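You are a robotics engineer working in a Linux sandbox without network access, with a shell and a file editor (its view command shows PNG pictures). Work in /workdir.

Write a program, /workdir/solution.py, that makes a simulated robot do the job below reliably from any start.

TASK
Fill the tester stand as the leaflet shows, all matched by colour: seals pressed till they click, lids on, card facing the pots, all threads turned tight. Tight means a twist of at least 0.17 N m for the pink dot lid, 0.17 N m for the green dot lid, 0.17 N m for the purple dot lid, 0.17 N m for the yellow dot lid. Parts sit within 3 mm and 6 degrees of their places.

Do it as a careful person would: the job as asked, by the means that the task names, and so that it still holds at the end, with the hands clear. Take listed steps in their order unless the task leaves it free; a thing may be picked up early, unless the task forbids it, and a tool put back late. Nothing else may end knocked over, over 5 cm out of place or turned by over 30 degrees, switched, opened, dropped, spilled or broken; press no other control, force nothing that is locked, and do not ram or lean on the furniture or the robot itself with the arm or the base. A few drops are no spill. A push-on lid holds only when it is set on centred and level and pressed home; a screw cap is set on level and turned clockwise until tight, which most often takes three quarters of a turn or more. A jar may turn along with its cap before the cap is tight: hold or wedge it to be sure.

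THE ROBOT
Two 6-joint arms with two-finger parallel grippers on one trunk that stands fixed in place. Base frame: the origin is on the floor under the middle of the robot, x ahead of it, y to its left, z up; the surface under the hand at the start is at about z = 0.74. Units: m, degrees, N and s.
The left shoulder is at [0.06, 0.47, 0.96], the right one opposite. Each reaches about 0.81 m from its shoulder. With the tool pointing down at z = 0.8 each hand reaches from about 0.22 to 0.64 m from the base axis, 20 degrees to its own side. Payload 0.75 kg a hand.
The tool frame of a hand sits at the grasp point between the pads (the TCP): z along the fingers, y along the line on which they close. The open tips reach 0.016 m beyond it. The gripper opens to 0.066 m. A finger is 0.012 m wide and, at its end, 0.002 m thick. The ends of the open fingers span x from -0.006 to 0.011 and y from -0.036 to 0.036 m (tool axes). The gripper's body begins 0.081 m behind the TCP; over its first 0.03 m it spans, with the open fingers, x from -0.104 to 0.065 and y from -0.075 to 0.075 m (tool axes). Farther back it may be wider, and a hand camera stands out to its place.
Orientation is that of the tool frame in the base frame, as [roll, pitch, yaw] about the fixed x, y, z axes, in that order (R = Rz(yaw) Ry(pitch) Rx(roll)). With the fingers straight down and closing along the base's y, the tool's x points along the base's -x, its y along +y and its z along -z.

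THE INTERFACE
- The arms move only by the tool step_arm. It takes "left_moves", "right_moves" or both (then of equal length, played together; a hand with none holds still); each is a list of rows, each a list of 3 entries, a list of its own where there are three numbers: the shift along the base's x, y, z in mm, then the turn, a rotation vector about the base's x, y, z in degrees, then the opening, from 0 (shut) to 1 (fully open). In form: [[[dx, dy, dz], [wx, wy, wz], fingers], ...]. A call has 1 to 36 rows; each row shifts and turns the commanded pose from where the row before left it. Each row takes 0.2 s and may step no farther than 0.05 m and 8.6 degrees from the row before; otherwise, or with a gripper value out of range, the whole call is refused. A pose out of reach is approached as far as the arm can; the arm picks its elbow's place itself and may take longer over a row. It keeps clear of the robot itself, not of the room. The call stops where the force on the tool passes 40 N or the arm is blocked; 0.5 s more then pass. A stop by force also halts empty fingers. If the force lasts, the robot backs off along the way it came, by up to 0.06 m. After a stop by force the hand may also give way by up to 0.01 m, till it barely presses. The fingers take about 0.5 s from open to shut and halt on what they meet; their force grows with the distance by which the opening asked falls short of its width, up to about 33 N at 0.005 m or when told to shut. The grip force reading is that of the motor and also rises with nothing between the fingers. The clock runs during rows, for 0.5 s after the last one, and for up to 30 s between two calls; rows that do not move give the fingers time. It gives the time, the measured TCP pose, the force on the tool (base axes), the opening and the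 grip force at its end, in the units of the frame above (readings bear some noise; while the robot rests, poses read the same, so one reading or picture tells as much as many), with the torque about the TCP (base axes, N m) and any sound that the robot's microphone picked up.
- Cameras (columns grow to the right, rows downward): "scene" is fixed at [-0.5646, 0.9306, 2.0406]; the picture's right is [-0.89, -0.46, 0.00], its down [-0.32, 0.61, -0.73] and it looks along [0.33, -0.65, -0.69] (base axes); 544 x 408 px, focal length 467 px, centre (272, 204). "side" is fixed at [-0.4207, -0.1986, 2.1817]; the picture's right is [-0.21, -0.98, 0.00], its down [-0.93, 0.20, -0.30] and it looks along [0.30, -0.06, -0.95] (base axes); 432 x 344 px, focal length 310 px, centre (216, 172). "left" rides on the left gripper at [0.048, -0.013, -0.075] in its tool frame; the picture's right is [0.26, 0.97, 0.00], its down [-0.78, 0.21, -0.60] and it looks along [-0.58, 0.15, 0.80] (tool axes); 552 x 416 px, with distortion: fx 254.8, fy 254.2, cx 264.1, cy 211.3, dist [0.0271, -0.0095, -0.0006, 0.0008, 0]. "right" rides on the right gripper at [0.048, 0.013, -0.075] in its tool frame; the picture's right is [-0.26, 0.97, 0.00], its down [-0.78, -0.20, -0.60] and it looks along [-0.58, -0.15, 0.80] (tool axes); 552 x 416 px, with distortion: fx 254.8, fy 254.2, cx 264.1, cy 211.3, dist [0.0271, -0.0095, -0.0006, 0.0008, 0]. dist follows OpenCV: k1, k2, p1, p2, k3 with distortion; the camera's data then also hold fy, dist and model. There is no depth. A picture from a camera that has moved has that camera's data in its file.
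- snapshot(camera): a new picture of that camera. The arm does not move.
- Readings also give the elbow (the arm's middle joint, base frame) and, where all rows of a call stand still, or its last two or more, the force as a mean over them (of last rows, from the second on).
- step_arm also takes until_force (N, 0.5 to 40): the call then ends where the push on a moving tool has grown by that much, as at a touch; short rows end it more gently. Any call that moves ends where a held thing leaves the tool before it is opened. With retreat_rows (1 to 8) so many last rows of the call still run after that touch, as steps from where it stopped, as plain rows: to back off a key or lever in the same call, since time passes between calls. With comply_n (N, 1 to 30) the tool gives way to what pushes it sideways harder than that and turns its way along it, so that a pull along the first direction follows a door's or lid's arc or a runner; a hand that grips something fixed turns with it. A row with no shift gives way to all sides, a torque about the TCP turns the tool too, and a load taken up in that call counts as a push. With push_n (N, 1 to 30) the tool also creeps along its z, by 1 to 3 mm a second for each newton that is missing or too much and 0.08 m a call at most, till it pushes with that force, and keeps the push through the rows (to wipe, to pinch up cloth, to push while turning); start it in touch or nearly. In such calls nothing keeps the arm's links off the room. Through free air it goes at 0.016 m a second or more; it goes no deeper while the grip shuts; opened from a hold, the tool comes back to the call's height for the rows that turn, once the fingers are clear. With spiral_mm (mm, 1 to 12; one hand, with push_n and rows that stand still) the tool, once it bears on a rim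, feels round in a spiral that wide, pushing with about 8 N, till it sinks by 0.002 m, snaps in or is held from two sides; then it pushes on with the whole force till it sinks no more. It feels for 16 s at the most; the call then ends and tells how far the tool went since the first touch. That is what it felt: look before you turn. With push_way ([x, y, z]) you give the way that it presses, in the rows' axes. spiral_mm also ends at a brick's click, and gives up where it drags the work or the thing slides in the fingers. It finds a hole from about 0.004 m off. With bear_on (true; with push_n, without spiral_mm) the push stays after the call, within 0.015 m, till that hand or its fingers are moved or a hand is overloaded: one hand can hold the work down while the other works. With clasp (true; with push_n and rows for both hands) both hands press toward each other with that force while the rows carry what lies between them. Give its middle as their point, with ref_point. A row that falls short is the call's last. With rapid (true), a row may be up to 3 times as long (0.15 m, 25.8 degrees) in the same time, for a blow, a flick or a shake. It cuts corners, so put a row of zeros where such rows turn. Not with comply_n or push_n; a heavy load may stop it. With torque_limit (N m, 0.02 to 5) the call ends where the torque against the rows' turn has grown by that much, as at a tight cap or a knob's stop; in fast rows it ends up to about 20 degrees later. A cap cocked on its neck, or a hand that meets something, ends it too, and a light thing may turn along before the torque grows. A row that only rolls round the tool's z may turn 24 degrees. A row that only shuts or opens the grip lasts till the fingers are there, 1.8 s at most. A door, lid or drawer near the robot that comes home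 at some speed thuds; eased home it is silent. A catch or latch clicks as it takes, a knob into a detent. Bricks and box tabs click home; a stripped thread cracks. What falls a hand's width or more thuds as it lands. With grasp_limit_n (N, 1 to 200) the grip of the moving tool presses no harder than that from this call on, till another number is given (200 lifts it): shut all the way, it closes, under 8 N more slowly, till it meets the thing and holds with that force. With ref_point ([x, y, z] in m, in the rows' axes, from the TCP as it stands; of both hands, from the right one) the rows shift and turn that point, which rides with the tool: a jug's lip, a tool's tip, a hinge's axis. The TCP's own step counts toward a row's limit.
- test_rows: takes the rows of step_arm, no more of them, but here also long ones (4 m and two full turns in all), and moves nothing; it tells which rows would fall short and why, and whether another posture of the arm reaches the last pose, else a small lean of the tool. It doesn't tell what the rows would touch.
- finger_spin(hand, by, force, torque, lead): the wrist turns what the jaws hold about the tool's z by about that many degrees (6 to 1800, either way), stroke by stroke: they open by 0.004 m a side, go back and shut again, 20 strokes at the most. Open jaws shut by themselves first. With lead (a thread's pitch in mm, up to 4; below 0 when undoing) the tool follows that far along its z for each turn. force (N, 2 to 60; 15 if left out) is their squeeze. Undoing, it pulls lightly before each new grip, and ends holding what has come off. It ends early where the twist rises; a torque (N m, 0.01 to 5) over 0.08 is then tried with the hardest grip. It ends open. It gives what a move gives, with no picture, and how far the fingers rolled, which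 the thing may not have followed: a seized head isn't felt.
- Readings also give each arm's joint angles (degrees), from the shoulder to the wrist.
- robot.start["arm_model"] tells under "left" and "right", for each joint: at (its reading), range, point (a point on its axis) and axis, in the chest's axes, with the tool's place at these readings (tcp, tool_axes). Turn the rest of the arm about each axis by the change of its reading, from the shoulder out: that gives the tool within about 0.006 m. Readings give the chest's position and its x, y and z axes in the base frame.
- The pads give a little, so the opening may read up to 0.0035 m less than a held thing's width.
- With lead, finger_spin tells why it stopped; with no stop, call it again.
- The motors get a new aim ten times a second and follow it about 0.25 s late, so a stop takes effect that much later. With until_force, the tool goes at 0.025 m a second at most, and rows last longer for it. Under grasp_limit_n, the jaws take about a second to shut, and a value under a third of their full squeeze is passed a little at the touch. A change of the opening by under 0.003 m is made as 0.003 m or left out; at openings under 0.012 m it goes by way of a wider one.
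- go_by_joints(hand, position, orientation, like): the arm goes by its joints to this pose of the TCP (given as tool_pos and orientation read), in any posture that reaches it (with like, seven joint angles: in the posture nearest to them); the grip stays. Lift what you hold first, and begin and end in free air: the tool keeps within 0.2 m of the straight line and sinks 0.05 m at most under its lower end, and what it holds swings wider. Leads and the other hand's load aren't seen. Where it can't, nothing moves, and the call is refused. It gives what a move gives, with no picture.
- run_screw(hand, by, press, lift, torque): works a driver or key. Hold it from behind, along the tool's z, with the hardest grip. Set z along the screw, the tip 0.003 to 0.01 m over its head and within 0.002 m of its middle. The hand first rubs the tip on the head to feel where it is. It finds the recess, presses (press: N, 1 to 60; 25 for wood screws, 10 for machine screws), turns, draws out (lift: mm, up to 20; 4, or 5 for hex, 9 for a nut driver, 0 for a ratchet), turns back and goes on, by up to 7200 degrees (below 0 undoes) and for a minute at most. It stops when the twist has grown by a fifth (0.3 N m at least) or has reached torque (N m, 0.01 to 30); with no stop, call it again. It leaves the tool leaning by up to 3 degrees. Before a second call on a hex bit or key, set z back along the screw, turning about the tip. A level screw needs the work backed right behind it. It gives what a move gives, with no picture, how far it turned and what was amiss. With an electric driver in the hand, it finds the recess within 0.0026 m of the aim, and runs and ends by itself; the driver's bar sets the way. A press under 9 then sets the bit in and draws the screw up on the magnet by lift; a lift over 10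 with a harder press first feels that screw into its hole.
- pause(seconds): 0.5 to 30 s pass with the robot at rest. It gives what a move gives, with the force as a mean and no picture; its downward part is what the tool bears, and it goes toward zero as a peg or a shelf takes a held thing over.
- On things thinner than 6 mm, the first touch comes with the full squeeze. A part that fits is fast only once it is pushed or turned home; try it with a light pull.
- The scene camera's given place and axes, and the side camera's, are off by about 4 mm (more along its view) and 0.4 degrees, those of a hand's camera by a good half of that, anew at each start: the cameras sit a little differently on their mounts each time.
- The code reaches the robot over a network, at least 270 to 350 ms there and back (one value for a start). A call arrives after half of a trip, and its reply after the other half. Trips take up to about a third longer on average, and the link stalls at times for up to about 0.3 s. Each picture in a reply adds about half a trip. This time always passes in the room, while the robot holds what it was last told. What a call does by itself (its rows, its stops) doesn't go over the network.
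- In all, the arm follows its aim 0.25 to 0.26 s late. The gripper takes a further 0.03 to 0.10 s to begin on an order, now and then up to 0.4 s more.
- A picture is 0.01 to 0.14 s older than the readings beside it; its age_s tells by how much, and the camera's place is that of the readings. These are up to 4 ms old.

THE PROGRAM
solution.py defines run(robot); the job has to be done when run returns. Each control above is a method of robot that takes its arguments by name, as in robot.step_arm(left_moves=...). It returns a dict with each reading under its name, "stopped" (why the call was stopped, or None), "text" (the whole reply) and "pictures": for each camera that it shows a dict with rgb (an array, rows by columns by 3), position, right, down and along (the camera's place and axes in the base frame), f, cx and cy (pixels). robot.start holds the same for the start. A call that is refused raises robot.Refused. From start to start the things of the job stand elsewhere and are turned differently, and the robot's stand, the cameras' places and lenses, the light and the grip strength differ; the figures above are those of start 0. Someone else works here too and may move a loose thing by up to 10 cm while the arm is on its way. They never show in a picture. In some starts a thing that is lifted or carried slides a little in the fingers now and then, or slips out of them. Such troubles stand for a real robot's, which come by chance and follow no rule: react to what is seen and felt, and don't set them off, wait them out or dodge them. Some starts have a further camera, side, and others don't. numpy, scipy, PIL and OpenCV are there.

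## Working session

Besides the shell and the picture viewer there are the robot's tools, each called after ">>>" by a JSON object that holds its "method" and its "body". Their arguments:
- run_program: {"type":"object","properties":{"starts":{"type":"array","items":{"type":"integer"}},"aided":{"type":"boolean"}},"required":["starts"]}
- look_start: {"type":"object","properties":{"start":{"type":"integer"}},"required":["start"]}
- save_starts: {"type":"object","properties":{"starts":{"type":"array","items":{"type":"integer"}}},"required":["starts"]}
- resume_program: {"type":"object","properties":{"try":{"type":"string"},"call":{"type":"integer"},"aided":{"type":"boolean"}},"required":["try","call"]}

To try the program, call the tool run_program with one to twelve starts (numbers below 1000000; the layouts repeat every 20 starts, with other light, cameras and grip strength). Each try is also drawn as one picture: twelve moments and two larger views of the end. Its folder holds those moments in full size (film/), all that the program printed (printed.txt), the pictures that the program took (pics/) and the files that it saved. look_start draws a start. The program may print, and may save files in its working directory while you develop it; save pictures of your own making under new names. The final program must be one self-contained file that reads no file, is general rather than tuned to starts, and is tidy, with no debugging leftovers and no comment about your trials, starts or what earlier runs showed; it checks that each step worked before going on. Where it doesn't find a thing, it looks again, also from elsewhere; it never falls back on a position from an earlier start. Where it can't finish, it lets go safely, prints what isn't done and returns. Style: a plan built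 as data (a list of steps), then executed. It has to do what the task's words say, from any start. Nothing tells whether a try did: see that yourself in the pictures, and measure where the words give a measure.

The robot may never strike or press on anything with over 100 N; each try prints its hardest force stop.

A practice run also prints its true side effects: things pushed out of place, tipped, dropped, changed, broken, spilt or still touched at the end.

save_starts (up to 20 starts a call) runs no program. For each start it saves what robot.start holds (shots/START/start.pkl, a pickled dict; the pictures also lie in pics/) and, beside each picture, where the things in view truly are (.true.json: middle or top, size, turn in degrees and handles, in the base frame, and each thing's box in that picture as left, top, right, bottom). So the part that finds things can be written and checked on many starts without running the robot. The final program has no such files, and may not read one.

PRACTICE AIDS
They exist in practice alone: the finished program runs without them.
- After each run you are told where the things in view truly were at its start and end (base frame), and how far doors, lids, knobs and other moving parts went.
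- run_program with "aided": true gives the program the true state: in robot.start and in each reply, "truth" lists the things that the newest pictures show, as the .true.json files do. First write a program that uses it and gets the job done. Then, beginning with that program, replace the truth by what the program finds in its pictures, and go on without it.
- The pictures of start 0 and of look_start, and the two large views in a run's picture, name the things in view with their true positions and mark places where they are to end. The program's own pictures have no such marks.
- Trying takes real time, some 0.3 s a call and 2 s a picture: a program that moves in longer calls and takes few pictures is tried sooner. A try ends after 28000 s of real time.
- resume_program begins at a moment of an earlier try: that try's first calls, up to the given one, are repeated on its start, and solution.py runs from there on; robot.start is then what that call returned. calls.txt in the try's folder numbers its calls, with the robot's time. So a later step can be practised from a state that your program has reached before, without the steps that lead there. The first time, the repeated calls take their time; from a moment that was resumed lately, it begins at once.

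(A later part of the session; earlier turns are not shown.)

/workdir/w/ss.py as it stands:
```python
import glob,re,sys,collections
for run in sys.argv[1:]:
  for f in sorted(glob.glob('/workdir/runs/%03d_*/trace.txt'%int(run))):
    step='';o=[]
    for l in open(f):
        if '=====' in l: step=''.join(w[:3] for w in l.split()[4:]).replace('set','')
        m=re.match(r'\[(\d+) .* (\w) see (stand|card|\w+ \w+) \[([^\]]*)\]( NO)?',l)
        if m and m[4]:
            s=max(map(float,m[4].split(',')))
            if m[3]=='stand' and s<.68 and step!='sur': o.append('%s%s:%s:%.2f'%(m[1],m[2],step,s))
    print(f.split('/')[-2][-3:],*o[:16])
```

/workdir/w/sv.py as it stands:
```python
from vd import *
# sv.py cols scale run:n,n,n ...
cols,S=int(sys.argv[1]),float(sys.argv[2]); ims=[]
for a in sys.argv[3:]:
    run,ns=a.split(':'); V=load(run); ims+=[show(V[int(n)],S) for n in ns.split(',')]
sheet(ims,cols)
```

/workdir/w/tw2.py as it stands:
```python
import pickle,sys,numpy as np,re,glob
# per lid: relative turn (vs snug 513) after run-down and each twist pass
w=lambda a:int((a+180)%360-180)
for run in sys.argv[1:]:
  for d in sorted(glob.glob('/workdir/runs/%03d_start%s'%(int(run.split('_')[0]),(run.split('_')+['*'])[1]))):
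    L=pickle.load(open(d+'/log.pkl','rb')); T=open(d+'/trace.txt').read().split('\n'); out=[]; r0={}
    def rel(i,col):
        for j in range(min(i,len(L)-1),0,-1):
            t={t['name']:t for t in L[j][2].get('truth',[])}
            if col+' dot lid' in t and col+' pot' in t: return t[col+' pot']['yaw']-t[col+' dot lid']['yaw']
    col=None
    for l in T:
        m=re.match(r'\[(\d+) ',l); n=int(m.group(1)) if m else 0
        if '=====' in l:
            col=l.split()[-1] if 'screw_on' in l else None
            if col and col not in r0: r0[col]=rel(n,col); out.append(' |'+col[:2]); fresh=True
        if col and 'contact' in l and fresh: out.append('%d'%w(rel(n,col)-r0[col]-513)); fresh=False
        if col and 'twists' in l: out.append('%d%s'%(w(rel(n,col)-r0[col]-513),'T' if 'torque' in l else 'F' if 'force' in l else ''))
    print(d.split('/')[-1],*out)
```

>>> {"method": "run_program", "body": {"starts": [104,105,107,109,110,111,112,113,115,116,117,118], "aided": true}}

```text
start 104: the program ran to its end; ended at 1165 s after 709 calls; force stops 3, the hardest at 42 N; side effects: none; picture: runs/038_start104/film.png
truly, at the start (base frame, m): tester stand middle [0.47, -0.002, 0.754], turned -64.0 degrees; pink pot middle [0.402, 0.304, 0.765], turned 64.0 degrees; green pot middle [0.304, 0.317, 0.765], turned -90.0 degrees; purple pot middle [0.388, 0.233, 0.765], turned -90.0 degrees; yellow pot middle [0.296, 0.225, 0.765], turned -122.0 degrees; header card middle [0.461, 0.275, 0.794], turned -90.0 degrees; pink seal middle [0.485, -0.238, 0.752], turned 90.0 degrees; pink dot lid middle [0.347, -0.322, 0.756], turned 90.0 degrees; green seal middle [0.278, -0.238, 0.752], turned 90.0 degrees; green dot lid middle [0.485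, -0.322, 0.756], turned 90.0 degrees; purple seal middle [0.416, -0.238, 0.752], turned 90.0 degrees; purple dot lid middle [0.278, -0.322, 0.756], turned 90.0 degrees; yellow seal middle [0.347, -0.238, 0.752], turned 90.0 degrees; yellow dot lid middle [0.416, -0.322, 0.756], turned 90.0 degrees; lid tray middle [0.382, -0.28, 0.745], turned -90.0 degrees; pot tray middle [0.372, 0.275, 0.75], turned -90.0 degrees
truly, at the end (base frame, m): tester stand middle [0.286, 0.001, 0.754], turned -89.0 degrees; pink pot middle [0.278, 0.111, 0.773], turned -150.0 degrees; green pot middle [0.279, 0.038, 0.773], turned 98.0 degrees; purple pot middle [0.279, -0.035, 0.773], turned -22.0 degrees; yellow pot middle [0.279, -0.111, 0.773], turned 165.0 degrees; header card middle [0.461, 0.275, 0.794], turned -90.0 degrees; pink seal middle [0.278, 0.111, 0.796], turned -147.0 degrees; pink dot lid middle [0.278, 0.111, 0.796], turned 93.0 degrees; green seal middle [0.279, 0.038, 0.796], turned 137.0 degrees; green dot lid middle [0.279, 0.038, 0.796], turned -11.0 degrees; purple seal middle [0.279, -0.035, 0.796], turned 97.0 degrees; purple dot lid middle [0.279, -0.035, 0.796], turned -93.0 degrees; yellow seal middle [0.279, -0.111, 0.796], turned 49.0 degrees; yellow dot lid middle [0.366, -0.238, 0.756], turned 81.0 degrees; lid tray middle [0.382, -0.28, 0.745], turned -90.0 degrees; pot tray middle [0.372, 0.275, 0.75], turned -90.0 degrees
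NOT DONE ('set_on', 'lid', 'yellow')
709 pip[1,1,0] t0 grp[0,1,0] t0 pup[-1,0,0] t0 yep[1,-2,0] t0 pis[1,1,36] t0 grs[0,1,36] t0 pus[-1,0,36] t0 yes[1,-2,36] t0 pil[1,1,32] t0 grl[0,1,32] t0 pul[-1,0,32] t0 cac[-271,133,-8] t3

start 105: the program ran to its end; ended at 1479 s after 884 calls; force stops 3, the hardest at 40 N; side effects: none; picture: runs/038_start105/film.png
truly, at the start (base frame, m): tester stand middle [0.504, 0.085, 0.754], turned -159.0 degrees; pink pot middle [0.486, 0.349, 0.765], turned -90.0 degrees; green pot middle [0.402, 0.348, 0.765], turned -90.0 degrees; purple pot middle [0.486, 0.265, 0.765], turned -90.0 degrees; yellow pot middle [0.402, 0.264, 0.765], turned -90.0 degrees; header card middle [0.559, 0.307, 0.794], turned -90.0 degrees; pink seal middle [0.582, -0.178, 0.752], turned 91.0 degrees; pink dot lid middle [0.446, -0.264, 0.756], turned 91.0 degrees; green seal middle [0.375, -0.181, 0.752], turned 91.0 degrees; green dot lid middle [0.584, -0.262, 0.756], turned 91.0 degrees; purple seal middle [0.513, -0.179, 0.752], turned 91.0 degrees; purple dot lid middle [0.377, -0.265, 0.756], turned 91.0 degrees; yellow seal middle [0.444, -0.18, 0.752], turned 91.0 degrees; yellow dot lid middle [0.515, -0.263, 0.756], turned 91.0 degrees; lid tray middle [0.479, -0.221, 0.745], turned -89.0 degrees; pot tray middle [0.47, 0.307, 0.75], turned -90.0 degrees
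truly, at the end (base frame, m): tester stand middle [0.346, 0.039, 0.754], turned -89.0 degrees; pink pot middle [0.337, 0.149, 0.773], turned 108.0 degrees; green pot middle [0.338, 0.075, 0.773], turned 95.0 degrees; purple pot middle [0.339, 0.001, 0.773], turned 97.0 degrees; yellow pot middle [0.339, -0.073, 0.773], turned -152.0 degrees; header card middle [0.559, 0.307, 0.794], turned -90.0 degrees; pink seal middle [0.337, 0.149, 0.796], turned -67.0 degrees; pink dot lid middle [0.337, 0.149, 0.796], turned 154.0 degrees; green seal middle [0.338, 0.075, 0.796], turned -153.0 degrees; green dot lid middle [0.338, 0.075, 0.796], turned 60.0 degrees; purple seal middle [0.339, 0.001, 0.796], turned -119.0 degrees; purple dot lid middle [0.339, 0.001, 0.796], turned 57.0 degrees; yellow seal middle [0.339, -0.073, 0.796], turned 55.0 degrees; yellow dot lid middle [0.455, -0.269, 0.756], turned 89.0 degrees; pot tray middle [0.47, 0.307, 0.75], turned -90.0 degrees; microwave door middle [0.056, -0.686, 1.04], turned to 0.0 degrees (shut 0.0, open 100.0)
truly, parts that move: microwave door turns from 0 (shut) to 100 (open) degrees: 0 at the start, 0 to 0 on the way, 0 at the end
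NOT DONE ('set_on', 'lid', 'yellow')
884 pip[1,0,0] t0 grp[1,0,0] t0 pup[1,0,0] t0 yep[1,-2,0] t0 pis[1,0,36] t0 grs[1,0,36] t0 pus[1,0,36] t0 yes[1,-2,36] t0 pil[1,0,32] t0 grl[1,0,32] t0 pul[1,0,32] t0 cac[-264,171,-8] t3

start 107: the program ran to its end; ended at 1472 s after 870 calls; force stops 1, the hardest at 40 N; side effects: none; picture: runs/038_start107/film.png
truly, at the start (base frame, m): tester stand middle [0.515, -0.027, 0.754], turned 180.0 degrees; pink pot middle [0.487, 0.262, 0.765], turned -90.0 degrees; green pot middle [0.403, 0.261, 0.765], turned -90.0 degrees; purple pot middle [0.487, 0.178, 0.765], turned -90.0 degrees; yellow pot middle [0.403, 0.177, 0.765], turned -90.0 degrees; header card middle [0.561, 0.22, 0.794], turned -90.0 degrees; pink seal middle [0.586, -0.265, 0.752], turned 91.0 degrees; pink dot lid middle [0.451, -0.352, 0.756], turned 91.0 degrees; green seal middle [0.38, -0.27, 0.752], turned 91.0 degrees; green dot lid middle [0.588, -0.349, 0.756], turned 91.0 degrees; purple seal middle [0.518, -0.267, 0.752], turned 91.0 degrees; purple dot lid middle [0.382, -0.354, 0.756], turned 91.0 degrees; yellow seal middle [0.449, -0.268, 0.752], turned 91.0 degrees; yellow dot lid middle [0.522, -0.333, 0.756], turned -96.0 degrees; lid tray middle [0.484, -0.309, 0.745], turned -89.0 degrees; pot tray middle [0.471, 0.22, 0.75], turned -90.0 degrees
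truly, at the end (base frame, m): tester stand middle [0.354, -0.051, 0.754], turned -89.0 degrees; pink pot middle [0.345, 0.059, 0.773], turned 143.0 degrees; green pot middle [0.346, -0.015, 0.773], turned -170.0 degrees; purple pot middle [0.347, -0.088, 0.773], turned 114.0 degrees; yellow pot middle [0.348, -0.162, 0.773], turned 25.0 degrees; header card middle [0.4, -0.049, 0.802], turned -89.0 degrees; pink seal middle [0.345, 0.059, 0.796], turned -66.0 degrees; pink dot lid middle [0.345, 0.059, 0.796], turned 144.0 degrees; green seal middle [0.346, -0.015, 0.796], turned -114.0 degrees; green dot lid middle [0.346, -0.015, 0.796], turned 91.0 degrees; purple seal middle [0.347, -0.088, 0.796], turned -88.0 degrees; purple dot lid middle [0.347, -0.088, 0.796], turned 91.0 degrees; yellow seal middle [0.348, -0.162, 0.796], turned -86.0 degrees; yellow dot lid middle [0.348, -0.162, 0.796], turned -114.0 degrees; lid tray middle [0.484, -0.309, 0.745], turned -89.0 degrees; pot tray middle [0.473, 0.22, 0.75], turned -90.0 degrees
870 pip[1,0,0] t0 grp[1,0,0] t0 pup[0,0,0] t0 yep[0,-1,0] t0 pis[1,0,36] t0 grs[1,0,36] t0 pus[0,0,36] t0 yes[0,-1,36] t0 pil[1,0,32] t0 grl[1,0,32] t0 pul[0,0,32] t0 yel[0,-1,32] t0 cac[-1,-1,0] t0

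start 109: the program ran to its end; ended at 254 s after 172 calls; force stops 3, the hardest at 44 N; side effects: none; picture: runs/038_start109/film.png
truly, at the start (base frame, m): tester stand middle [0.54, -0.005, 0.754], turned -89.0 degrees; pink pot middle [0.501, 0.324, 0.765], turned 75.0 degrees; green pot middle [0.404, 0.317, 0.765], turned -90.0 degrees; purple pot middle [0.499, 0.243, 0.765], turned -40.0 degrees; yellow pot middle [0.404, 0.233, 0.765], turned -90.0 degrees; header card middle [0.561, 0.275, 0.794], turned -90.0 degrees; pink seal middle [0.583, -0.241, 0.752], turned 90.0 degrees; pink dot lid middle [0.445, -0.325, 0.756], turned 90.0 degrees; green seal middle [0.376, -0.242, 0.752], turned 90.0 degrees; green dot lid middle [0.583, -0.325, 0.756], turned 90.0 degrees; purple seal middle [0.514, -0.241, 0.752], turned 90.0 degrees; purple dot lid middle [0.376, -0.326, 0.756], turned 90.0 degrees; yellow seal middle [0.443, -0.221, 0.752], turned -149.0 degrees; yellow dot lid middle [0.514, -0.325, 0.756], turned 90.0 degrees; lid tray middle [0.479, -0.283, 0.745], turned -90.0 degrees; pot tray middle [0.472, 0.275, 0.75], turned -90.0 degrees
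truly, at the end (base frame, m): tester stand middle [0.344, 0.0, 0.754], turned -88.0 degrees; pink pot middle [0.333, 0.112, 0.773], turned 98.0 degrees; green pot middle [0.33, 0.216, 0.764], turned -77.0 degrees; purple pot middle [0.519, 0.278, 0.765], turned -46.0 degrees; yellow pot middle [0.427, 0.279, 0.765], turned -97.0 degrees; header card middle [0.588, 0.305, 0.794], turned -98.0 degrees; pink seal middle [0.583, -0.241, 0.752], turned 90.0 degrees; pink dot lid middle [0.445, -0.325, 0.756], turned 90.0 degrees; green seal middle [0.376, -0.242, 0.752], turned 90.0 degrees; green dot lid middle [0.583, -0.325, 0.756], turned 90.0 degrees; purple seal middle [0.514, -0.241, 0.752], turned 90.0 degrees; purple dot lid middle [0.376, -0.326, 0.756], turned 90.0 degrees; yellow seal middle [0.443, -0.221, 0.752], turned -149.0 degrees; yellow dot lid middle [0.514, -0.325, 0.756], turned 90.0 degrees; lid tray middle [0.479, -0.283, 0.745], turned -90.0 degrees; pot tray middle [0.501, 0.316, 0.75], turned -98.0 degrees
truly, parts that move: microwave door turns from 0 (shut) to 100 (open) degrees: 0 at the start, 0 to 0 on the way, 0 at the end
NOT DONE ('set_on', 'pot', 'green')
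172 pip[-1,0,0] t0 cac[-296,207,-8] t6

start 110: the program ran to its end; ended at 1418 s after 895 calls; force stops 1, the hardest at 40 N; side effects: none; picture: runs/038_start110/film.png
truly, at the start (base frame, m): tester stand middle [0.427, 0.032, 0.754], turned -169.0 degrees; pink pot middle [0.384, 0.362, 0.765], turned -88.0 degrees; green pot middle [0.3, 0.359, 0.765], turned -88.0 degrees; purple pot middle [0.394, 0.289, 0.765], turned 165.0 degrees; yellow pot middle [0.303, 0.275, 0.765], turned -88.0 degrees; header card middle [0.459, 0.322, 0.794], turned -88.0 degrees; pink seal middle [0.485, -0.188, 0.752], turned 90.0 degrees; pink dot lid middle [0.347, -0.272, 0.756], turned 90.0 degrees; green seal middle [0.278, -0.188, 0.752], turned 90.0 degrees; green dot lid middle [0.485, -0.272, 0.756], turned 90.0 degrees; purple seal middle [0.416, -0.188, 0.752], turned 90.0 degrees; purple dot lid middle [0.278, -0.272, 0.756], turned 90.0 degrees; yellow seal middle [0.347, -0.188, 0.752], turned 90.0 degrees; yellow dot lid middle [0.416, -0.272, 0.756], turned 90.0 degrees; lid tray middle [0.382, -0.23, 0.745], turned -90.0 degrees; pot tray middle [0.369, 0.319, 0.75], turned -88.0 degrees
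truly, at the end (base frame, m): tester stand middle [0.294, 0.017, 0.754], turned -88.0 degrees; pink pot middle [0.283, 0.128, 0.773], turned -11.0 degrees; green pot middle [0.285, 0.053, 0.773], turned -140.0 degrees; purple pot middle [0.287, -0.02, 0.773], turned 12.0 degrees; yellow pot middle [0.288, -0.094, 0.773], turned 178.0 degrees; header card middle [0.459, 0.322, 0.794], turned -88.0 degrees; pink seal middle [0.283, 0.128, 0.796], turned 158.0 degrees; pink dot lid middle [0.283, 0.128, 0.796], turned 31.0 degrees; green seal middle [0.285, 0.053, 0.796], turned 106.0 degrees; green dot lid middle [0.285, 0.053, 0.796], turned -38.0 degrees; purple seal middle [0.287, -0.02, 0.796], turned -125.0 degrees; purple dot lid middle [0.287, -0.02, 0.796], turned 61.0 degrees; yellow seal middle [0.288, -0.094, 0.796], turned 50.0 degrees; yellow dot lid middle [0.337, -0.224, 0.756], turned -70.0 degrees; pot tray middle [0.369, 0.319, 0.75], turned -88.0 degrees; lid tray middle [0.384, -0.238, 0.745], turned -89.0 degrees
NOT DONE ('set_on', 'lid', 'yellow')
895 pip[0,0,0] t0 grp[1,0,0] t0 pup[0,-1,0] t0 yep[0,-2,0] t0 pis[0,0,36] t0 grs[1,0,36] t0 pus[0,-1,36] t0 yes[0,-2,36] t0 pil[0,0,32] t0 grl[1,0,32] t0 pul[0,-1,32] t0 cac[-299,129,-8] t3

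start 111: the program ran to its end; ended at 1226 s after 726 calls; force stops 0; side effects: none; picture: runs/038_start111/film.png
truly, at the start (base frame, m): tester stand middle [0.422, -0.087, 0.754], turned -172.0 degrees; pink pot middle [0.39, 0.246, 0.765], turned -96.0 degrees; green pot middle [0.307, 0.255, 0.765], turned -96.0 degrees; purple pot middle [0.381, 0.163, 0.765], turned -96.0 degrees; yellow pot middle [0.298, 0.172, 0.765], turned -96.0 degrees; header card middle [0.459, 0.197, 0.794], turned -96.0 degrees; pink seal middle [0.483, -0.3, 0.752], turned 92.0 degrees; pink dot lid middle [0.347, -0.388, 0.756], turned 92.0 degrees; green seal middle [0.276, -0.306, 0.752], turned 92.0 degrees; green dot lid middle [0.485, -0.384, 0.756], turned 92.0 degrees; purple seal middle [0.414, -0.302, 0.752], turned 92.0 degrees; purple dot lid middle [0.278, -0.39, 0.756], turned 92.0 degrees; yellow seal middle [0.345, -0.304, 0.752], turned 92.0 degrees; yellow dot lid middle [0.416, -0.386, 0.756], turned 92.0 degrees; lid tray middle [0.381, -0.345, 0.745], turned -88.0 degrees; pot tray middle [0.37, 0.206, 0.75], turned -96.0 degrees
truly, at the end (base frame, m): tester stand middle [0.292, -0.069, 0.754], turned -92.0 degrees; pink pot middle [0.289, 0.043, 0.773], turned 126.0 degrees; green pot middle [0.284, -0.031, 0.773], turned 1.0 degrees; purple pot middle [0.281, -0.104, 0.773], turned -37.0 degrees; yellow pot middle [0.278, -0.18, 0.773], turned 158.0 degrees; header card middle [0.458, 0.197, 0.794], turned -96.0 degrees; pink dot lid middle [0.289, 0.043, 0.796], turned 85.0 degrees; green seal middle [0.284, -0.031, 0.796], turned 107.0 degrees; green dot lid middle [0.284, -0.031, 0.796], turned -43.0 degrees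; purple seal middle [0.281, -0.104, 0.796], turned 110.0 degrees; purple dot lid middle [0.281, -0.104, 0.796], turned -55.0 degrees; yellow seal middle [0.278, -0.18, 0.796], turned 71.0 degrees; yellow dot lid middle [0.278, -0.18, 0.8], turned 78.0 degrees; lid tray middle [0.381, -0.345, 0.745], turned -88.0 degrees; pot tray middle [0.37, 0.206, 0.75], turned -96.0 degrees
NOT DONE ('set_on', 'lid', 'yellow')
726 pip[-1,0,0] t0 grp[-1,-2,0] t0 pup[-2,-2,0] t0 yep[0,-3,0] t0 pis[-1,0,36] t0 grs[-1,-2,36] t0 pus[-2,-2,36] t0 yes[0,-3,36] t0 pil[-1,0,32] t0 grl[-1,-2,32] t0 pul[-2,-2,32] t0 cac[-272,110,-8] t3

start 112: the program ran to its end; ended at 1363 s after 810 calls; force stops 0; side effects: none; picture: runs/038_start112/film.png
truly, at the start (base frame, m): tester stand middle [0.557, -0.021, 0.754], turned -90.0 degrees; pink pot middle [0.536, 0.307, 0.765], turned -91.0 degrees; green pot middle [0.452, 0.308, 0.765], turned -91.0 degrees; purple pot middle [0.553, 0.225, 0.765], turned 133.0 degrees; yellow pot middle [0.45, 0.224, 0.765], turned -91.0 degrees; header card middle [0.608, 0.263, 0.794], turned -91.0 degrees; pink seal middle [0.638, -0.265, 0.752], turned 86.0 degrees; pink dot lid middle [0.494, -0.338, 0.756], turned 86.0 degrees; green seal middle [0.431, -0.249, 0.752], turned 86.0 degrees; green dot lid middle [0.631, -0.349, 0.756], turned 86.0 degrees; purple seal middle [0.569, -0.26, 0.752], turned 86.0 degrees; purple dot lid middle [0.425, -0.333, 0.756], turned 86.0 degrees; yellow seal middle [0.5, -0.255, 0.752], turned 86.0 degrees; yellow dot lid middle [0.563, -0.344, 0.756], turned 86.0 degrees; lid tray middle [0.531, -0.299, 0.745], turned -94.0 degrees; pot tray middle [0.519, 0.265, 0.75], turned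 -91.0 degrees
truly, at the end (base frame, m): tester stand middle [0.387, 0.01, 0.754], turned -89.0 degrees; pink pot middle [0.378, 0.121, 0.773], turned -30.0 degrees; green pot middle [0.379, 0.046, 0.773], turned -32.0 degrees; purple pot middle [0.381, -0.028, 0.773], turned -16.0 degrees; yellow pot middle [0.382, -0.102, 0.773], turned 8.0 degrees; header card middle [0.434, 0.012, 0.802], turned -89.0 degrees; pink seal middle [0.378, 0.121, 0.796], turned 164.0 degrees; pink dot lid middle [0.378, 0.121, 0.796], turned 2.0 degrees; green seal middle [0.379, 0.046, 0.796], turned 107.0 degrees; green dot lid middle [0.379, 0.046, 0.796], turned -35.0 degrees; purple seal middle [0.381, -0.028, 0.796], turned -103.0 degrees; purple dot lid middle [0.381, -0.028, 0.796], turned 89.0 degrees; yellow seal middle [0.382, -0.102, 0.796], turned -104.0 degrees; yellow dot lid middle [0.382, -0.102, 0.796], turned 73.0 degrees; lid tray middle [0.531, -0.299, 0.745], turned -94.0 degrees; microwave door middle [0.106, -0.736, 1.04], turned to 0.0 degrees (shut 0.0, open 100.0)
truly, parts that move: microwave door turns from 0 (shut) to 100 (open) degrees: 0 at the start, 0 to 0 on the way, 0 at the end
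810 pip[0,0,0] t0 grp[1,0,0] t0 pup[1,1,0] t0 yep[1,0,0] t0 pis[0,0,36] t0 grs[1,0,36] t0 pus[1,1,36] t0 yes[1,0,36] t0 pil[0,0,32] t0 grl[1,0,32] t0 pul[1,1,32] t0 yel[1,0,32] t0 cac[-1,0,0] t0

start 113: the program ran to its end; ended at 422 s after 263 calls; force stops 0; side effects: mint pot on the floor; picture: runs/038_start113/film.png
truly, at the start (base frame, m): tester stand middle [0.495, 0.036, 0.754], turned 157.0 degrees; pink pot middle [0.482, 0.347, 0.765], turned -90.0 degrees; green pot middle [0.398, 0.347, 0.765], turned -90.0 degrees; purple pot middle [0.482, 0.263, 0.765], turned -90.0 degrees; yellow pot middle [0.398, 0.263, 0.765], turned -90.0 degrees; header card middle [0.555, 0.306, 0.794], turned -90.0 degrees; pink seal middle [0.587, -0.182, 0.752], turned 88.0 degrees; pink dot lid middle [0.447, -0.261, 0.756], turned 88.0 degrees; green seal middle [0.38, -0.175, 0.752], turned 88.0 degrees; green dot lid middle [0.584, -0.266, 0.756], turned 88.0 degrees; purple seal middle [0.52, -0.194, 0.752], turned -55.0 degrees; purple dot lid middle [0.378, -0.259, 0.756], turned 88.0 degrees; yellow seal middle [0.449, -0.177, 0.752], turned 88.0 degrees; yellow dot lid middle [0.516, -0.263, 0.756], turned 88.0 degrees; lid tray middle [0.482, -0.22, 0.745], turned -92.0 degrees; pot tray middle [0.466, 0.305, 0.75], turned -90.0 degrees
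truly, at the end (base frame, m): tester stand middle [0.335, 0.018, 0.754], turned -90.0 degrees; pink pot middle [0.327, 0.129, 0.773], turned -81.0 degrees; green pot middle [0.053, 0.468, 0.024], turned -43.0 degrees; purple pot middle [0.482, 0.263, 0.765], turned -90.0 degrees; yellow pot middle [0.398, 0.263, 0.765], turned -90.0 degrees; header card middle [0.555, 0.306, 0.794], turned -90.0 degrees; pink seal middle [0.588, -0.185, 0.752], turned 90.0 degrees; pink dot lid middle [0.45, -0.269, 0.756], turned 90.0 degrees; green seal middle [0.381, -0.185, 0.752], turned 90.0 degrees; green dot lid middle [0.588, -0.269, 0.756], turned 90.0 degrees; purple seal middle [0.522, -0.2, 0.752], turned -53.0 degrees; purple dot lid middle [0.381, -0.269, 0.756], turned 90.0 degrees; yellow seal middle [0.45, -0.184, 0.752], turned 90.0 degrees; yellow dot lid middle [0.519, -0.269, 0.756], turned 90.0 degrees; pot tray middle [0.466, 0.305, 0.75], turned -90.0 degrees; microwave door middle [0.056, -0.686, 1.04], turned to 0.0 degrees (shut 0.0, open 100.0)
truly, parts that move: microwave door turns from 0 (shut) to 100 (open) degrees: 0 at the start, 0 to 0 on the way, 0 at the end
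NOT DONE ('set_on', 'pot', 'green')
263 pip[0,-1,0] t0 cac[-288,173,-8] t3

start 115: the program ran to its end; ended at 1264 s after 748 calls; force stops 1, the hardest at 40 N; side effects: none; picture: runs/038_start115/film.png
truly, at the start (base frame, m): tester stand middle [0.508, 0.06, 0.754], turned -175.0 degrees; pink pot middle [0.488, 0.362, 0.765], turned -94.0 degrees; green pot middle [0.404, 0.368, 0.765], turned -94.0 degrees; purple pot middle [0.482, 0.278, 0.765], turned -94.0 degrees; yellow pot middle [0.398, 0.284, 0.765], turned -94.0 degrees; header card middle [0.558, 0.315, 0.794], turned -94.0 degrees; pink seal middle [0.585, -0.188, 0.752], turned 90.0 degrees; pink dot lid middle [0.448, -0.272, 0.756], turned 90.0 degrees; green seal middle [0.378, -0.188, 0.752], turned 90.0 degrees; green dot lid middle [0.585, -0.272, 0.756], turned 90.0 degrees; purple seal middle [0.521, -0.175, 0.752], turned -175.0 degrees; purple dot lid middle [0.379, -0.272, 0.756], turned 90.0 degrees; yellow seal middle [0.447, -0.188, 0.752], turned 90.0 degrees; yellow dot lid middle [0.517, -0.272, 0.756], turned 90.0 degrees; lid tray middle [0.482, -0.23, 0.745], turned -90.0 degrees; pot tray middle [0.469, 0.321, 0.75], turned -94.0 degrees
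truly, at the end (base frame, m): tester stand middle [0.36, 0.021, 0.754], turned -89.0 degrees; pink pot middle [0.35, 0.132, 0.773], turned 13.0 degrees; green pot middle [0.352, 0.057, 0.773], turned 18.0 degrees; purple pot middle [0.353, -0.016, 0.773], turned 104.0 degrees; yellow pot middle [0.354, -0.09, 0.773], turned -101.0 degrees; header card middle [0.558, 0.315, 0.794], turned -94.0 degrees; pink seal middle [0.35, 0.132, 0.796], turned -138.0 degrees; pink dot lid middle [0.35, 0.132, 0.796], turned 57.0 degrees; green seal middle [0.352, 0.057, 0.796], turned 152.0 degrees; green dot lid middle [0.352, 0.057, 0.796], turned -4.0 degrees; purple seal middle [0.353, -0.016, 0.796], turned -25.0 degrees; purple dot lid middle [0.353, -0.016, 0.796], turned 57.0 degrees; yellow seal middle [0.354, -0.09, 0.796], turned 59.0 degrees; yellow dot lid middle [0.425, -0.208, 0.756], turned -6.0 degrees; pot tray middle [0.469, 0.321, 0.75], turned -94.0 degrees; microwave door middle [0.056, -0.686, 1.04], turned to 0.0 degrees (shut 0.0, open 100.0)
truly, parts that move: microwave door turns from 0 (shut) to 100 (open) degrees: 0 at the start, 0 to 0 on the way, 0 at the end
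NOT DONE ('set_on', 'lid', 'yellow')
748 pip[0,-1,0] t0 grp[1,0,0] t0 pup[0,0,0] t0 yep[0,-1,0] t0 pis[0,-1,36] t0 grs[1,0,36] t0 pus[0,0,36] t0 yes[0,-1,36] t0 pil[0,-1,32] t0 grl[1,0,32] t0 pul[0,0,32] t0 cac[-290,156,-8] t3

start 116: the program ran to its end; ended at 1483 s after 901 calls; force stops 10, the hardest at 43 N; side effects: none; picture: runs/038_start116/film.png
truly, at the start (base frame, m): tester stand middle [0.47, 0.044, 0.754], turned -93.0 degrees; pink pot middle [0.46, 0.365, 0.765], turned 166.0 degrees; green pot middle [0.354, 0.367, 0.765], turned -90.0 degrees; purple pot middle [0.438, 0.283, 0.765], turned -90.0 degrees; yellow pot middle [0.354, 0.283, 0.765], turned -90.0 degrees; header card middle [0.511, 0.325, 0.794], turned -90.0 degrees; pink seal middle [0.535, -0.188, 0.752], turned 90.0 degrees; pink dot lid middle [0.398, -0.272, 0.756], turned 90.0 degrees; green seal middle [0.328, -0.188, 0.752], turned 90.0 degrees; green dot lid middle [0.535, -0.272, 0.756], turned 90.0 degrees; purple seal middle [0.473, -0.182, 0.752], turned 99.0 degrees; purple dot lid middle [0.329, -0.272, 0.756], turned 90.0 degrees; yellow seal middle [0.397, -0.188, 0.752], turned 90.0 degrees; yellow dot lid middle [0.467, -0.272, 0.756], turned 90.0 degrees; lid tray middle [0.432, -0.23, 0.745], turned -90.0 degrees; pot tray middle [0.422, 0.325, 0.75], turned -90.0 degrees
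truly, at the end (base frame, m): tester stand middle [0.297, 0.04, 0.754], turned -84.0 degrees; pink pot middle [0.278, 0.15, 0.773], turned -75.0 degrees; green pot middle [0.286, 0.076, 0.773], turned -112.0 degrees; purple pot middle [0.293, 0.002, 0.773], turned 59.0 degrees; yellow pot middle [0.3, -0.071, 0.773], turned 62.0 degrees; header card middle [0.342, 0.046, 0.802], turned -84.0 degrees; pink seal middle [0.278, 0.15, 0.796], turned -133.0 degrees; pink dot lid middle [0.278, 0.15, 0.796], turned 8.0 degrees; green seal middle [0.286, 0.076, 0.796], turned -122.0 degrees; green dot lid middle [0.286, 0.076, 0.796], turned 87.0 degrees; purple seal middle [0.293, 0.002, 0.796], turned -164.0 degrees; purple dot lid middle [0.293, 0.002, 0.796], turned -5.0 degrees; yellow seal middle [0.3, -0.071, 0.796], turned -180.0 degrees; yellow dot lid middle [0.3, -0.071, 0.796], turned -50.0 degrees; pot tray middle [0.414, 0.325, 0.75], turned -90.0 degrees; lid tray middle [0.432, -0.23, 0.745], turned -90.0 degrees
truly, parts that move: microwave door turns from 0 (shut) to 100 (open) degrees: 0 at the start, 0 to 0 on the way, 0 at the end
901 pip[0,0,0] t0 grp[0,0,0] t0 pup[0,-1,0] t0 yep[0,-1,0] t0 pis[0,0,36] t0 grs[0,0,36] t0 pus[0,-1,36] t0 yes[0,-1,36] t0 pil[0,0,32] t0 grl[0,0,32] t0 pul[0,-1,32] t0 yel[0,-1,32] t0 cac[-1,-2,0] t0

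start 117: the program ran to its end; ended at 1426 s after 851 calls; force stops 3, the hardest at 40 N; side effects: none; picture: runs/038_start117/film.png
truly, at the start (base frame, m): tester stand middle [0.602, 0.046, 0.754], turned -89.0 degrees; pink pot middle [0.537, 0.352, 0.765], turned -91.0 degrees; green pot middle [0.453, 0.354, 0.765], turned -91.0 degrees; purple pot middle [0.557, 0.264, 0.765], turned -136.0 degrees; yellow pot middle [0.452, 0.27, 0.765], turned -91.0 degrees; header card middle [0.61, 0.309, 0.794], turned -91.0 degrees; pink seal middle [0.637, -0.182, 0.752], turned 87.0 degrees; pink dot lid middle [0.495, -0.26, 0.756], turned 87.0 degrees; green seal middle [0.43, -0.173, 0.752], turned 87.0 degrees; green dot lid middle [0.633, -0.266, 0.756], turned 87.0 degrees; purple seal middle [0.568, -0.179, 0.752], turned 87.0 degrees; purple dot lid middle [0.426, -0.257, 0.756], turned 87.0 degrees; yellow seal middle [0.499, -0.176, 0.752], turned 87.0 degrees; yellow dot lid middle [0.564, -0.263, 0.756], turned 87.0 degrees; lid tray middle [0.531, -0.22, 0.745], turned -93.0 degrees; pot tray middle [0.521, 0.31, 0.75], turned -91.0 degrees
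truly, at the end (base frame, m): tester stand middle [0.392, 0.056, 0.754], turned -89.0 degrees; pink pot middle [0.382, 0.167, 0.773], turned 102.0 degrees; green pot middle [0.384, 0.093, 0.773], turned 113.0 degrees; purple pot middle [0.385, 0.019, 0.773], turned 42.0 degrees; yellow pot middle [0.386, -0.054, 0.773], turned -89.0 degrees; header card middle [0.438, 0.059, 0.802], turned -89.0 degrees; pink seal middle [0.382, 0.167, 0.796], turned -73.0 degrees; pink dot lid middle [0.382, 0.167, 0.796], turned 148.0 degrees; green dot lid middle [0.384, 0.093, 0.796], turned 127.0 degrees; purple seal middle [0.385, 0.019, 0.796], turned -130.0 degrees; yellow seal middle [0.386, -0.054, 0.796], turned 113.0 degrees; yellow dot lid middle [0.386, -0.054, 0.796], turned -73.0 degrees; microwave door middle [0.106, -0.686, 1.04], turned to 0.0 degrees (shut 0.0, open 100.0); pot tray middle [0.516, 0.31, 0.75], turned -91.0 degrees; lid tray middle [0.531, -0.22, 0.745], turned -93.0 degrees
truly, parts that move: microwave door turns from 0 (shut) to 100 (open) degrees: 0 at the start, 0 to 0 on the way, 0 at the end
851 pip[0,-1,0] t0 grp[0,0,0] t0 pup[0,0,0] t0 yep[-1,-1,0] t0 pis[0,-1,36] t0 grs[0,0,36] t0 pus[0,0,36] t0 yes[-1,-1,36] t0 pil[0,-1,32] t0 grl[0,0,32] t0 pul[0,0,32] t0 yel[-1,-1,32] t0 cac[-2,-1,0] t0

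start 118: the program ran to its end; ended at 1460 s after 845 calls; force stops 2, the hardest at 40 N; side effects: none; picture: runs/038_start118/film.png
truly, at the start (base frame, m): tester stand middle [0.453, -0.071, 0.754], turned 176.0 degrees; pink pot middle [0.439, 0.256, 0.765], turned -94.0 degrees; green pot middle [0.356, 0.262, 0.765], turned -94.0 degrees; purple pot middle [0.433, 0.172, 0.765], turned -94.0 degrees; yellow pot middle [0.35, 0.178, 0.765], turned -94.0 degrees; header card middle [0.509, 0.209, 0.794], turned -94.0 degrees; pink seal middle [0.535, -0.288, 0.752], turned 90.0 degrees; pink dot lid middle [0.397, -0.372, 0.756], turned 90.0 degrees; green seal middle [0.328, -0.288, 0.752], turned 90.0 degrees; green dot lid middle [0.535, -0.372, 0.756], turned 90.0 degrees; purple seal middle [0.466, -0.288, 0.752], turned 90.0 degrees; purple dot lid middle [0.328, -0.372, 0.756], turned 90.0 degrees; yellow seal middle [0.397, -0.288, 0.752], turned 90.0 degrees; yellow dot lid middle [0.466, -0.372, 0.756], turned 90.0 degrees; lid tray middle [0.432, -0.33, 0.745], turned -90.0 degrees; pot tray middle [0.42, 0.215, 0.75], turned -94.0 degrees
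truly, at the end (base frame, m): tester stand middle [0.287, -0.029, 0.754], turned -92.0 degrees; pink pot middle [0.282, 0.081, 0.773], turned 64.0 degrees; green pot middle [0.28, 0.008, 0.773], turned -10.0 degrees; purple pot middle [0.279, -0.066, 0.773], turned 85.0 degrees; header card middle [0.334, -0.029, 0.802], turned -92.0 degrees; pink seal middle [0.282, 0.081, 0.796], turned -150.0 degrees; pink dot lid middle [0.282, 0.081, 0.796], turned 43.0 degrees; green seal middle [0.28, 0.008, 0.796], turned 173.0 degrees; green dot lid middle [0.28, 0.008, 0.796], turned 15.0 degrees; purple seal middle [0.279, -0.066, 0.796], turned -138.0 degrees; purple dot lid middle [0.279, -0.066, 0.796], turned 42.0 degrees; yellow seal middle [0.277, -0.14, 0.796], turned -175.0 degrees; yellow dot lid middle [0.277, -0.14, 0.796], turned 28.0 degrees; lid tray middle [0.432, -0.33, 0.745], turned -90.0 degrees; pot tray middle [0.418, 0.222, 0.75], turned -94.0 degrees
845 pip[1,-1,0] t0 grp[0,-1,0] t0 pup[0,1,0] t0 yep[0,1,0] t0 pis[1,-1,36] t0 grs[0,-1,36] t0 pus[0,1,36] t0 yes[0,1,36] t0 pil[1,-1,32] t0 grl[0,-1,32] t0 pul[0,1,32] t0 yel[0,1,32] t0 cac[-2,0,0] t0
```

```bash
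cd /workdir/w; python tw2.py 38; python ss.py 38; for s in 104 105 110 115 111; do echo "--- $s"; grep -A400 "DROP yellow lid" ../runs/038_start$s/trace.txt | grep -E "DROP|TROUBLE|astray|grasp|upright" | cut -c1-170 | head -9; done
```

```text
038_start104  |pi 4 27F 27 28F  |gr 7 27 28 28F  |pu 5 25 26 28
038_start105  |pi 9 16F 28F 28 27 27F 27  |gr 9 27 27 27  |pu 5 24 24 28
038_start107  |pi 5 21 23 27  |gr 7 11F 16 20 20  |pu 4 27 26 26  |ye 2 16 16 19
038_start109
038_start110  |pi 3 27 27 26F 26  |gr 4 28 28 27  |pu 3 16 18 25
038_start111  |pi 5 16 27 27  |gr 5 28 28 27  |pu 4 22 22 23
038_start112  |pi 5 26 26 27  |gr 5 27 26 27  |pu 4 15 17 16  |ye 5 20 27 28
038_start113
038_start115  |pi 6 26F 27 27  |gr 4 22 26 27  |pu 5 19 28 28
038_start116  |pi 4 27 26F 27  |gr 7 27F 28F 28F 28F  |pu 7 27F 27F 28 28F  |ye 5 22 27F 27F
038_start117  |pi 5 27 27 27  |gr 6 22 22 28  |pu 6 16 18 19  |ye 6 26F 27F 28F 27
038_start118  |pi 6 27 28 27F  |gr 7 19F 24 27  |pu 5 21 26 27  |ye 5 22 23 26
104
105
107
109 106l:potgre:0.52 117l:potgre:0.67 130l:potgre:0.56 153l:potgre:0.64 156l:potgre:0.53
110
111
112
113
115
116
117
118
--- 104
[668 1101s] DROP yellow lid 6 15 est c[418.6,-319.4,839.0] t0 true c[366.0,-238.0,756.0] t0
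[668 1101s] TROUBLE the right hand was stopped: injected drop
[675 1109s]   astray yellow lid True est c[369.4,-225.3,756.7] t48 true c[366.0,-238.0,756.0] t0
[677 1112s]   astray yellow lid True est c[366.6,-229.1,759.3] t33 true c[366.0,-238.0,756.0] t0
[677 1112s] TROUBLE no hand can take the yellow lid
[682 1120s]   astray yellow lid True est c[369.6,-223.8,755.6] t40 true c[366.0,-238.0,756.0] t0
[684 1123s]   astray yellow lid True est c[367.2,-229.5,758.7] t33 true c[366.0,-238.0,756.0] t0
[684 1123s] TROUBLE no hand can take the yellow lid
[689 1131s]   astray yellow lid True est c[369.3,-224.1,755.3] t39 true c[366.0,-238.0,756.0] t0
--- 105
[748 1237s] DROP yellow lid 14 15 est c[517.5,-264.7,841.1] t0 true c[455.0,-269.0,756.0] t180
[748 1237s] TROUBLE the right hand was stopped: injected drop
[754 1245s]   astray yellow lid False est c[333.9,-71.7,756.0] t0 true c[455.0,-269.0,756.0] t180
[757 1251s]   astray yellow lid False est c[333.9,-71.7,756.0] t0 true c[455.0,-269.0,756.0] t180
[760 1257s]   astray yellow lid False est c[333.9,-71.7,756.0] t0 true c[455.0,-269.0,756.0] t180
[763 1262s]   astray yellow lid False est c[333.9,-71.7,756.0] t0 true c[455.0,-269.0,756.0] t180
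[766 1268s]   astray yellow lid False est c[333.9,-71.7,756.0] t0 true c[455.0,-269.0,756.0] t180
[768 1271s]   astray yellow lid False est c[333.9,-71.7,756.0] t0 true c[455.0,-269.0,756.0] t180
[771 1276s]   astray yellow lid True est c[358.2,-61.1,769.8] t40 true c[455.0,-269.0,756.0] t180
--- 110
[742 1190s] DROP yellow lid 8 13 est c[416.8,-283.8,839.2] t0 true c[337.0,-224.0,756.0] t180
[742 1190s] TROUBLE the right hand was stopped: injected drop
[748 1197s]   astray yellow lid True est c[301.2,-111.3,758.3] t0 true c[337.0,-224.0,756.0] t180
[750 1200s]   astray yellow lid False est c[301.2,-111.3,758.3] t0 true c[337.0,-224.0,756.0] t180
[750 1200s]   grasp yellow lid right hand tilt 0 tau 0 est c[301.2,-111.3,758.3] t0 true c[337.0,-224.0,756.0] t180
[754 1207s]   astray yellow lid False est c[301.2,-111.3,758.3] t0 true c[337.0,-224.0,756.0] t180
[757 1211s]   astray yellow lid True est c[302.2,-106.9,760.1] t0 true c[337.0,-224.0,756.0] t180
[757 1211s] TROUBLE the yellow lid is not where it was
[761 1216s]   astray yellow lid True est c[300.1,-109.4,761.2] t0 true c[337.0,-224.0,756.0] t180
--- 115
[699 1170s] DROP yellow lid 12 14 est c[517.0,-272.5,837.0] t0 true c[425.0,-208.0,756.0] t180
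[699 1170s] TROUBLE the right hand was stopped: injected drop
[706 1179s]   astray yellow lid True est c[720.0,76.3,794.1] t23 true c[425.0,-208.0,756.0] t180
[709 1187s]   astray yellow lid False est c[720.0,76.3,794.1] t23 true c[425.0,-208.0,756.0] t180
[709 1187s] TROUBLE no hand can take the yellow lid
[714 1194s]   astray yellow lid True est c[1281.8,20.9,773.5] t148 true c[425.0,-208.0,756.0] t180
[714 1194s] TROUBLE no hand can take the yellow lid
[718 1202s]   astray yellow lid False est c[1281.8,20.9,773.5] t148 true c[425.0,-208.0,756.0] t180
[720 1204s]   astray yellow lid False est c[1281.8,20.9,773.5] t148 true c[425.0,-208.0,756.0] t180
--- 111
[643 1076s] DROP yellow lid 0 1 est c[271.9,-170.3,836.9] t0 true c[276.0,-180.0,803.0] t10
[643 1076s] TROUBLE the right hand was stopped: injected drop
[649 1084s]   astray yellow lid False est c[271.9,-169.9,756.0] t0 true c[276.0,-180.0,803.0] t10
[651 1086s]   astray yellow lid False est c[271.9,-169.9,756.0] t0 true c[276.0,-180.0,803.0] t10
[654 1092s]   astray yellow lid False est c[271.9,-169.9,756.0] t0 true c[276.0,-180.0,803.0] t10
[657 1098s]   astray yellow lid False est c[271.9,-169.9,756.0] t0 true c[276.0,-180.0,803.0] t10
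[659 1101s]   astray yellow lid True est c[1463.9,-3.5,745.0] t0 true c[276.0,-180.0,803.0] t10
[659 1101s] TROUBLE no hand can take the yellow lid
[664 1110s]   astray yellow lid False est c[1463.9,-3.5,745.0] t0 true c[276.0,-180.0,803.0] t10
```

```bash
cd /workdir/w; for s in 109 113; do echo "--- $s"; grep -A400 "DROP green pot" ../runs/038_start$s/trace.txt | grep -E "DROP|TROUBLE|astray|grasp|upright|stopped|held" | cut -c1-190 | head -22; done; for f in ../runs/038_*/trace.txt; do echo $(basename $(dirname $f)) $(grep -E "DROP .* pot" $f | sed 's/.*true c[^ ]* //' | tr '\n' ' ') $(grep -c TROUBLE $f); done
```

```text
--- 109
[84 129s] DROP green pot 5 16 est c[403.1,317.4,846.4] t0 true c[326.0,216.0,767.0] t110
[84 129s] TROUBLE the left hand was stopped: injected drop
[90 136s]   astray green pot True est c[326.0,215.5,756.9] t76 true c[326.0,216.0,767.0] t110
[92 141s]   astray green pot True est c[323.8,215.5,764.2] t81 true c[326.0,216.0,767.0] t110
[92 141s]   grasp green pot left hand tilt 39 tau 42 est c[323.8,215.5,764.2] t81 true c[326.0,216.0,767.0] t110
[94 147s]   astray green pot True est c[326.2,214.4,767.9] t114 true c[326.0,216.0,767.0] t110
[100 156s]   held [-15.8,0.2,-1.3] w 0.0468
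[106 163s]   held [-16.0,0.4,-1.4] w 0.0468
[109 168s] TROUBLE the stand is not where it was
[114 176s]   held [-17.3,0.5,-0.8] w 0.046
[117 179s]   held [-17.4,0.5,-0.9] w 0.046
[119 181s]   held [-17.9,0.4,-0.5] w 0.046
[121 183s]   held [-18.0,0.3,-0.4] w 0.046
[128 190s]   held [-18.0,0.1,-0.6] w 0.046
[130 191s]   held [-18.2,-0.1,-0.7] w 0.046
[132 193s]   held [-19.1,-0.2,-0.2] w 0.046
[139 201s]   held [-22.1,0.5,7.6] w 0.046
[141 203s]   held [-22.1,0.5,7.6] w 0.0464
[145 210s]   >> stopped in row 2 (left hand): the force on the tool passed its limit at 40 N (the readings are from after the stop); the commanded pose is now the measured one
[145 210s] TROUBLE the green pot does not go down
[153 218s]   held [-24.3,1.5,14.6] w 0.0464
[156 221s]   held [-24.5,1.3,14.3] w 0.0464
--- 113
[99 166s] DROP green pot 10 17 est c[402.7,348.8,847.5] t0 true c[53.0,468.0,24.0] t90
[99 166s] TROUBLE the left hand was stopped: injected drop
[105 174s]   astray green pot False est c[346.7,126.4,765.0] t0 true c[53.0,468.0,24.0] t90
[107 176s]   astray green pot False est c[346.7,126.4,765.0] t0 true c[53.0,468.0,24.0] t90
[109 180s]   astray green pot False est c[346.7,126.4,765.0] t0 true c[53.0,468.0,24.0] t90
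[111 185s]   astray green pot False est c[346.7,126.4,765.0] t0 true c[53.0,468.0,24.0] t90
[113 187s]   astray green pot False est c[346.7,126.4,765.0] t0 true c[53.0,468.0,24.0] t90
[115 191s]   astray green pot False est c[346.7,126.4,765.0] t0 true c[53.0,468.0,24.0] t90
[117 194s]   astray green pot False est c[346.7,126.4,765.0] t0 true c[53.0,468.0,24.0] t90
[119 197s]   astray green pot False est c[346.7,126.4,765.0] t0 true c[53.0,468.0,24.0] t90
[121 200s]   astray green pot False est c[346.7,126.4,765.0] t0 true c[53.0,468.0,24.0] t90
[124 205s]   astray green pot False est c[346.7,126.4,765.0] t0 true c[53.0,468.0,24.0] t90
[126 208s]   astray green pot False est c[346.7,126.4,765.0] t0 true c[53.0,468.0,24.0] t90
[128 211s]   astray green pot False est c[346.7,126.4,765.0] t0 true c[53.0,468.0,24.0] t90
[130 213s]   astray green pot False est c[346.7,126.4,765.0] t0 true c[53.0,468.0,24.0] t90
[132 216s]   astray green pot False est c[346.7,126.4,765.0] t0 true c[53.0,468.0,24.0] t90
[132 216s] TROUBLE the green pot is nowhere to be seen
[137 224s]   astray green pot False est c[346.7,126.4,765.0] t0 true c[53.0,468.0,24.0] t90
[139 226s]   astray green pot False est c[346.7,126.4,765.0] t0 true c[53.0,468.0,24.0] t90
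[141 230s]   astray green pot False est c[346.7,126.4,765.0] t0 true c[53.0,468.0,24.0] t90
[143 235s]   astray green pot False est c[346.7,126.4,765.0] t0 true c[53.0,468.0,24.0] t90
[145 238s]   astray green pot False est c[346.7,126.4,765.0] t0 true c[53.0,468.0,24.0] t90
038_start104 t0 t0 8
038_start105 t0 t169 9
038_start107 t0 t90 5
038_start109 t110 7
038_start110 t133 t107 9
038_start111 t0 t0 9
038_start112 t0 t0 3
038_start113 t90 7
038_start115 t0 t24 8
038_start116 t109 t0 4
038_start117 t0 t0 3
038_start118 t90 t180 3
```

```bash
cd /workdir/w; python sv.py 3 0.9 38_104:675,677 38_111:649 38_109:97,106,117
```

```text
Traceback (most recent call last):
  File "/workdir/w/sv.py", line 5, in <module>
    run,ns=a.split(':'); V=load(run); ims+=[show(V[int(n)],S) for n in ns.split(',')]
                                                 ~^^^^^^^^
KeyError: 97
```

```bash
cd /workdir/w; python sv.py 3 0.9 38_104:675,677 38_111:649 38_109:94,100,106; sed -n '/DROP green pot/,/does not go down/p' ../runs/038_start109/trace.txt | cut -c1-170 | sed -n 8,34p
```

```text
[92 141s]   l see green pot [0.5, 0.52, 0.5, 0.56, 0.48, 0.39, 0.44, 0.65] d[-42.6,-8.2,9.2] tilt81.5 err[-22.5,-5.2,15.1]
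[92 141s]   astray green pot True est c[323.8,215.5,764.2] t81 true c[326.0,216.0,767.0] t110
[92 141s]   grasp green pot left hand tilt 39 tau 42 est c[323.8,215.5,764.2] t81 true c[326.0,216.0,767.0] t110
[92 141s] approach left green pot
[94 147s]   l see green pot [0.52, 0.95] d[40.9,9.0,15.6] tilt114.8 err[18.4,3.8,30.7]
[94 147s]   astray green pot True est c[326.2,214.4,767.9] t114 true c[326.0,216.0,767.0] t110
[94 147s]   q [-24.  40.  91. -28.  81. -22.] left lean[1.3 0.1 0. ] roll0.8 rise0.1
[97 152s]   settled off [1.2,0.2,11.7]
[100 156s]   l see green pot [0.94] d[0.2,0.0,-1.5] tilt113.8 err[18.2,3.8,29.4]
[100 156s]   held [-15.8,0.2,-1.3] w 0.0468
[102 160s]   >> left hand out of reach, approached as far as the arm can: row 9 (row 9: joint 2 at its end (1 is at the shoulder); short by 0.009 m and 3.0 degrees)
[103 161s]   >> left hand out of reach, approached as far as the arm can: row 1 (row 1: joint 2 at its end (1 is at the shoulder); short by 0.012 m and 2.0 degrees)
[105 163s]   >> left hand out of reach, approached as far as the arm can: row 1 (row 1: joint 2 at its end (1 is at the shoulder); short by 0.011 m and 2.0 degrees)
[106 163s]   l see stand [0.52] NO
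[106 163s]   l see green pot [0.98] d[0.1,0.2,-0.2] tilt90.6 err[21.0,3.7,22.9]
[106 163s]   held [-16.0,0.4,-1.4] w 0.0468
[106 163s] find stand left
[109 168s]   l see stand [0.9] d[-2.9,1.0,0.3] tilt0.8 err[-1.9,3.3,0.3] yaw0.7
[109 168s] TROUBLE the stand is not where it was
[109 168s] ===== 3 set_on pot green
[110 173s]   >> left hand out of reach, approached as far as the arm can: row 14 (row 14: joint 2, 5 at its end (1 is at the shoulder); short by 0.013 m and 6.0 degrees)
[111 174s]   >> left hand out of reach, approached as far as the arm can: row 1 (row 1: joint 2, 5 at its end (1 is at the shoulder); short by 0.011 m and 3.0 degrees)
[113 176s]   >> left hand out of reach, approached as far as the arm can: row 1 (row 1: joint 2, 5 at its end (1 is at the shoulder); short by 0.014 m and 4.0 degrees)
[114 176s]   l see stand [0.79] d[2.1,-1.2,3.5] tilt0.3 err[4.0,1.5,3.5] yaw0.9
[114 176s]   l see green pot [0.93] d[0.2,-0.1,-1.5] tilt96.0 err[21.0,1.6,19.6]
[114 176s]   held [-17.3,0.5,-0.8] w 0.046
[115 178s]   >> left hand out of reach, approached as far as the arm can: row 1 (row 1: joint 2 at its end (1 is at the shoulder); short by 0.013 m and 2.0 degrees)
```

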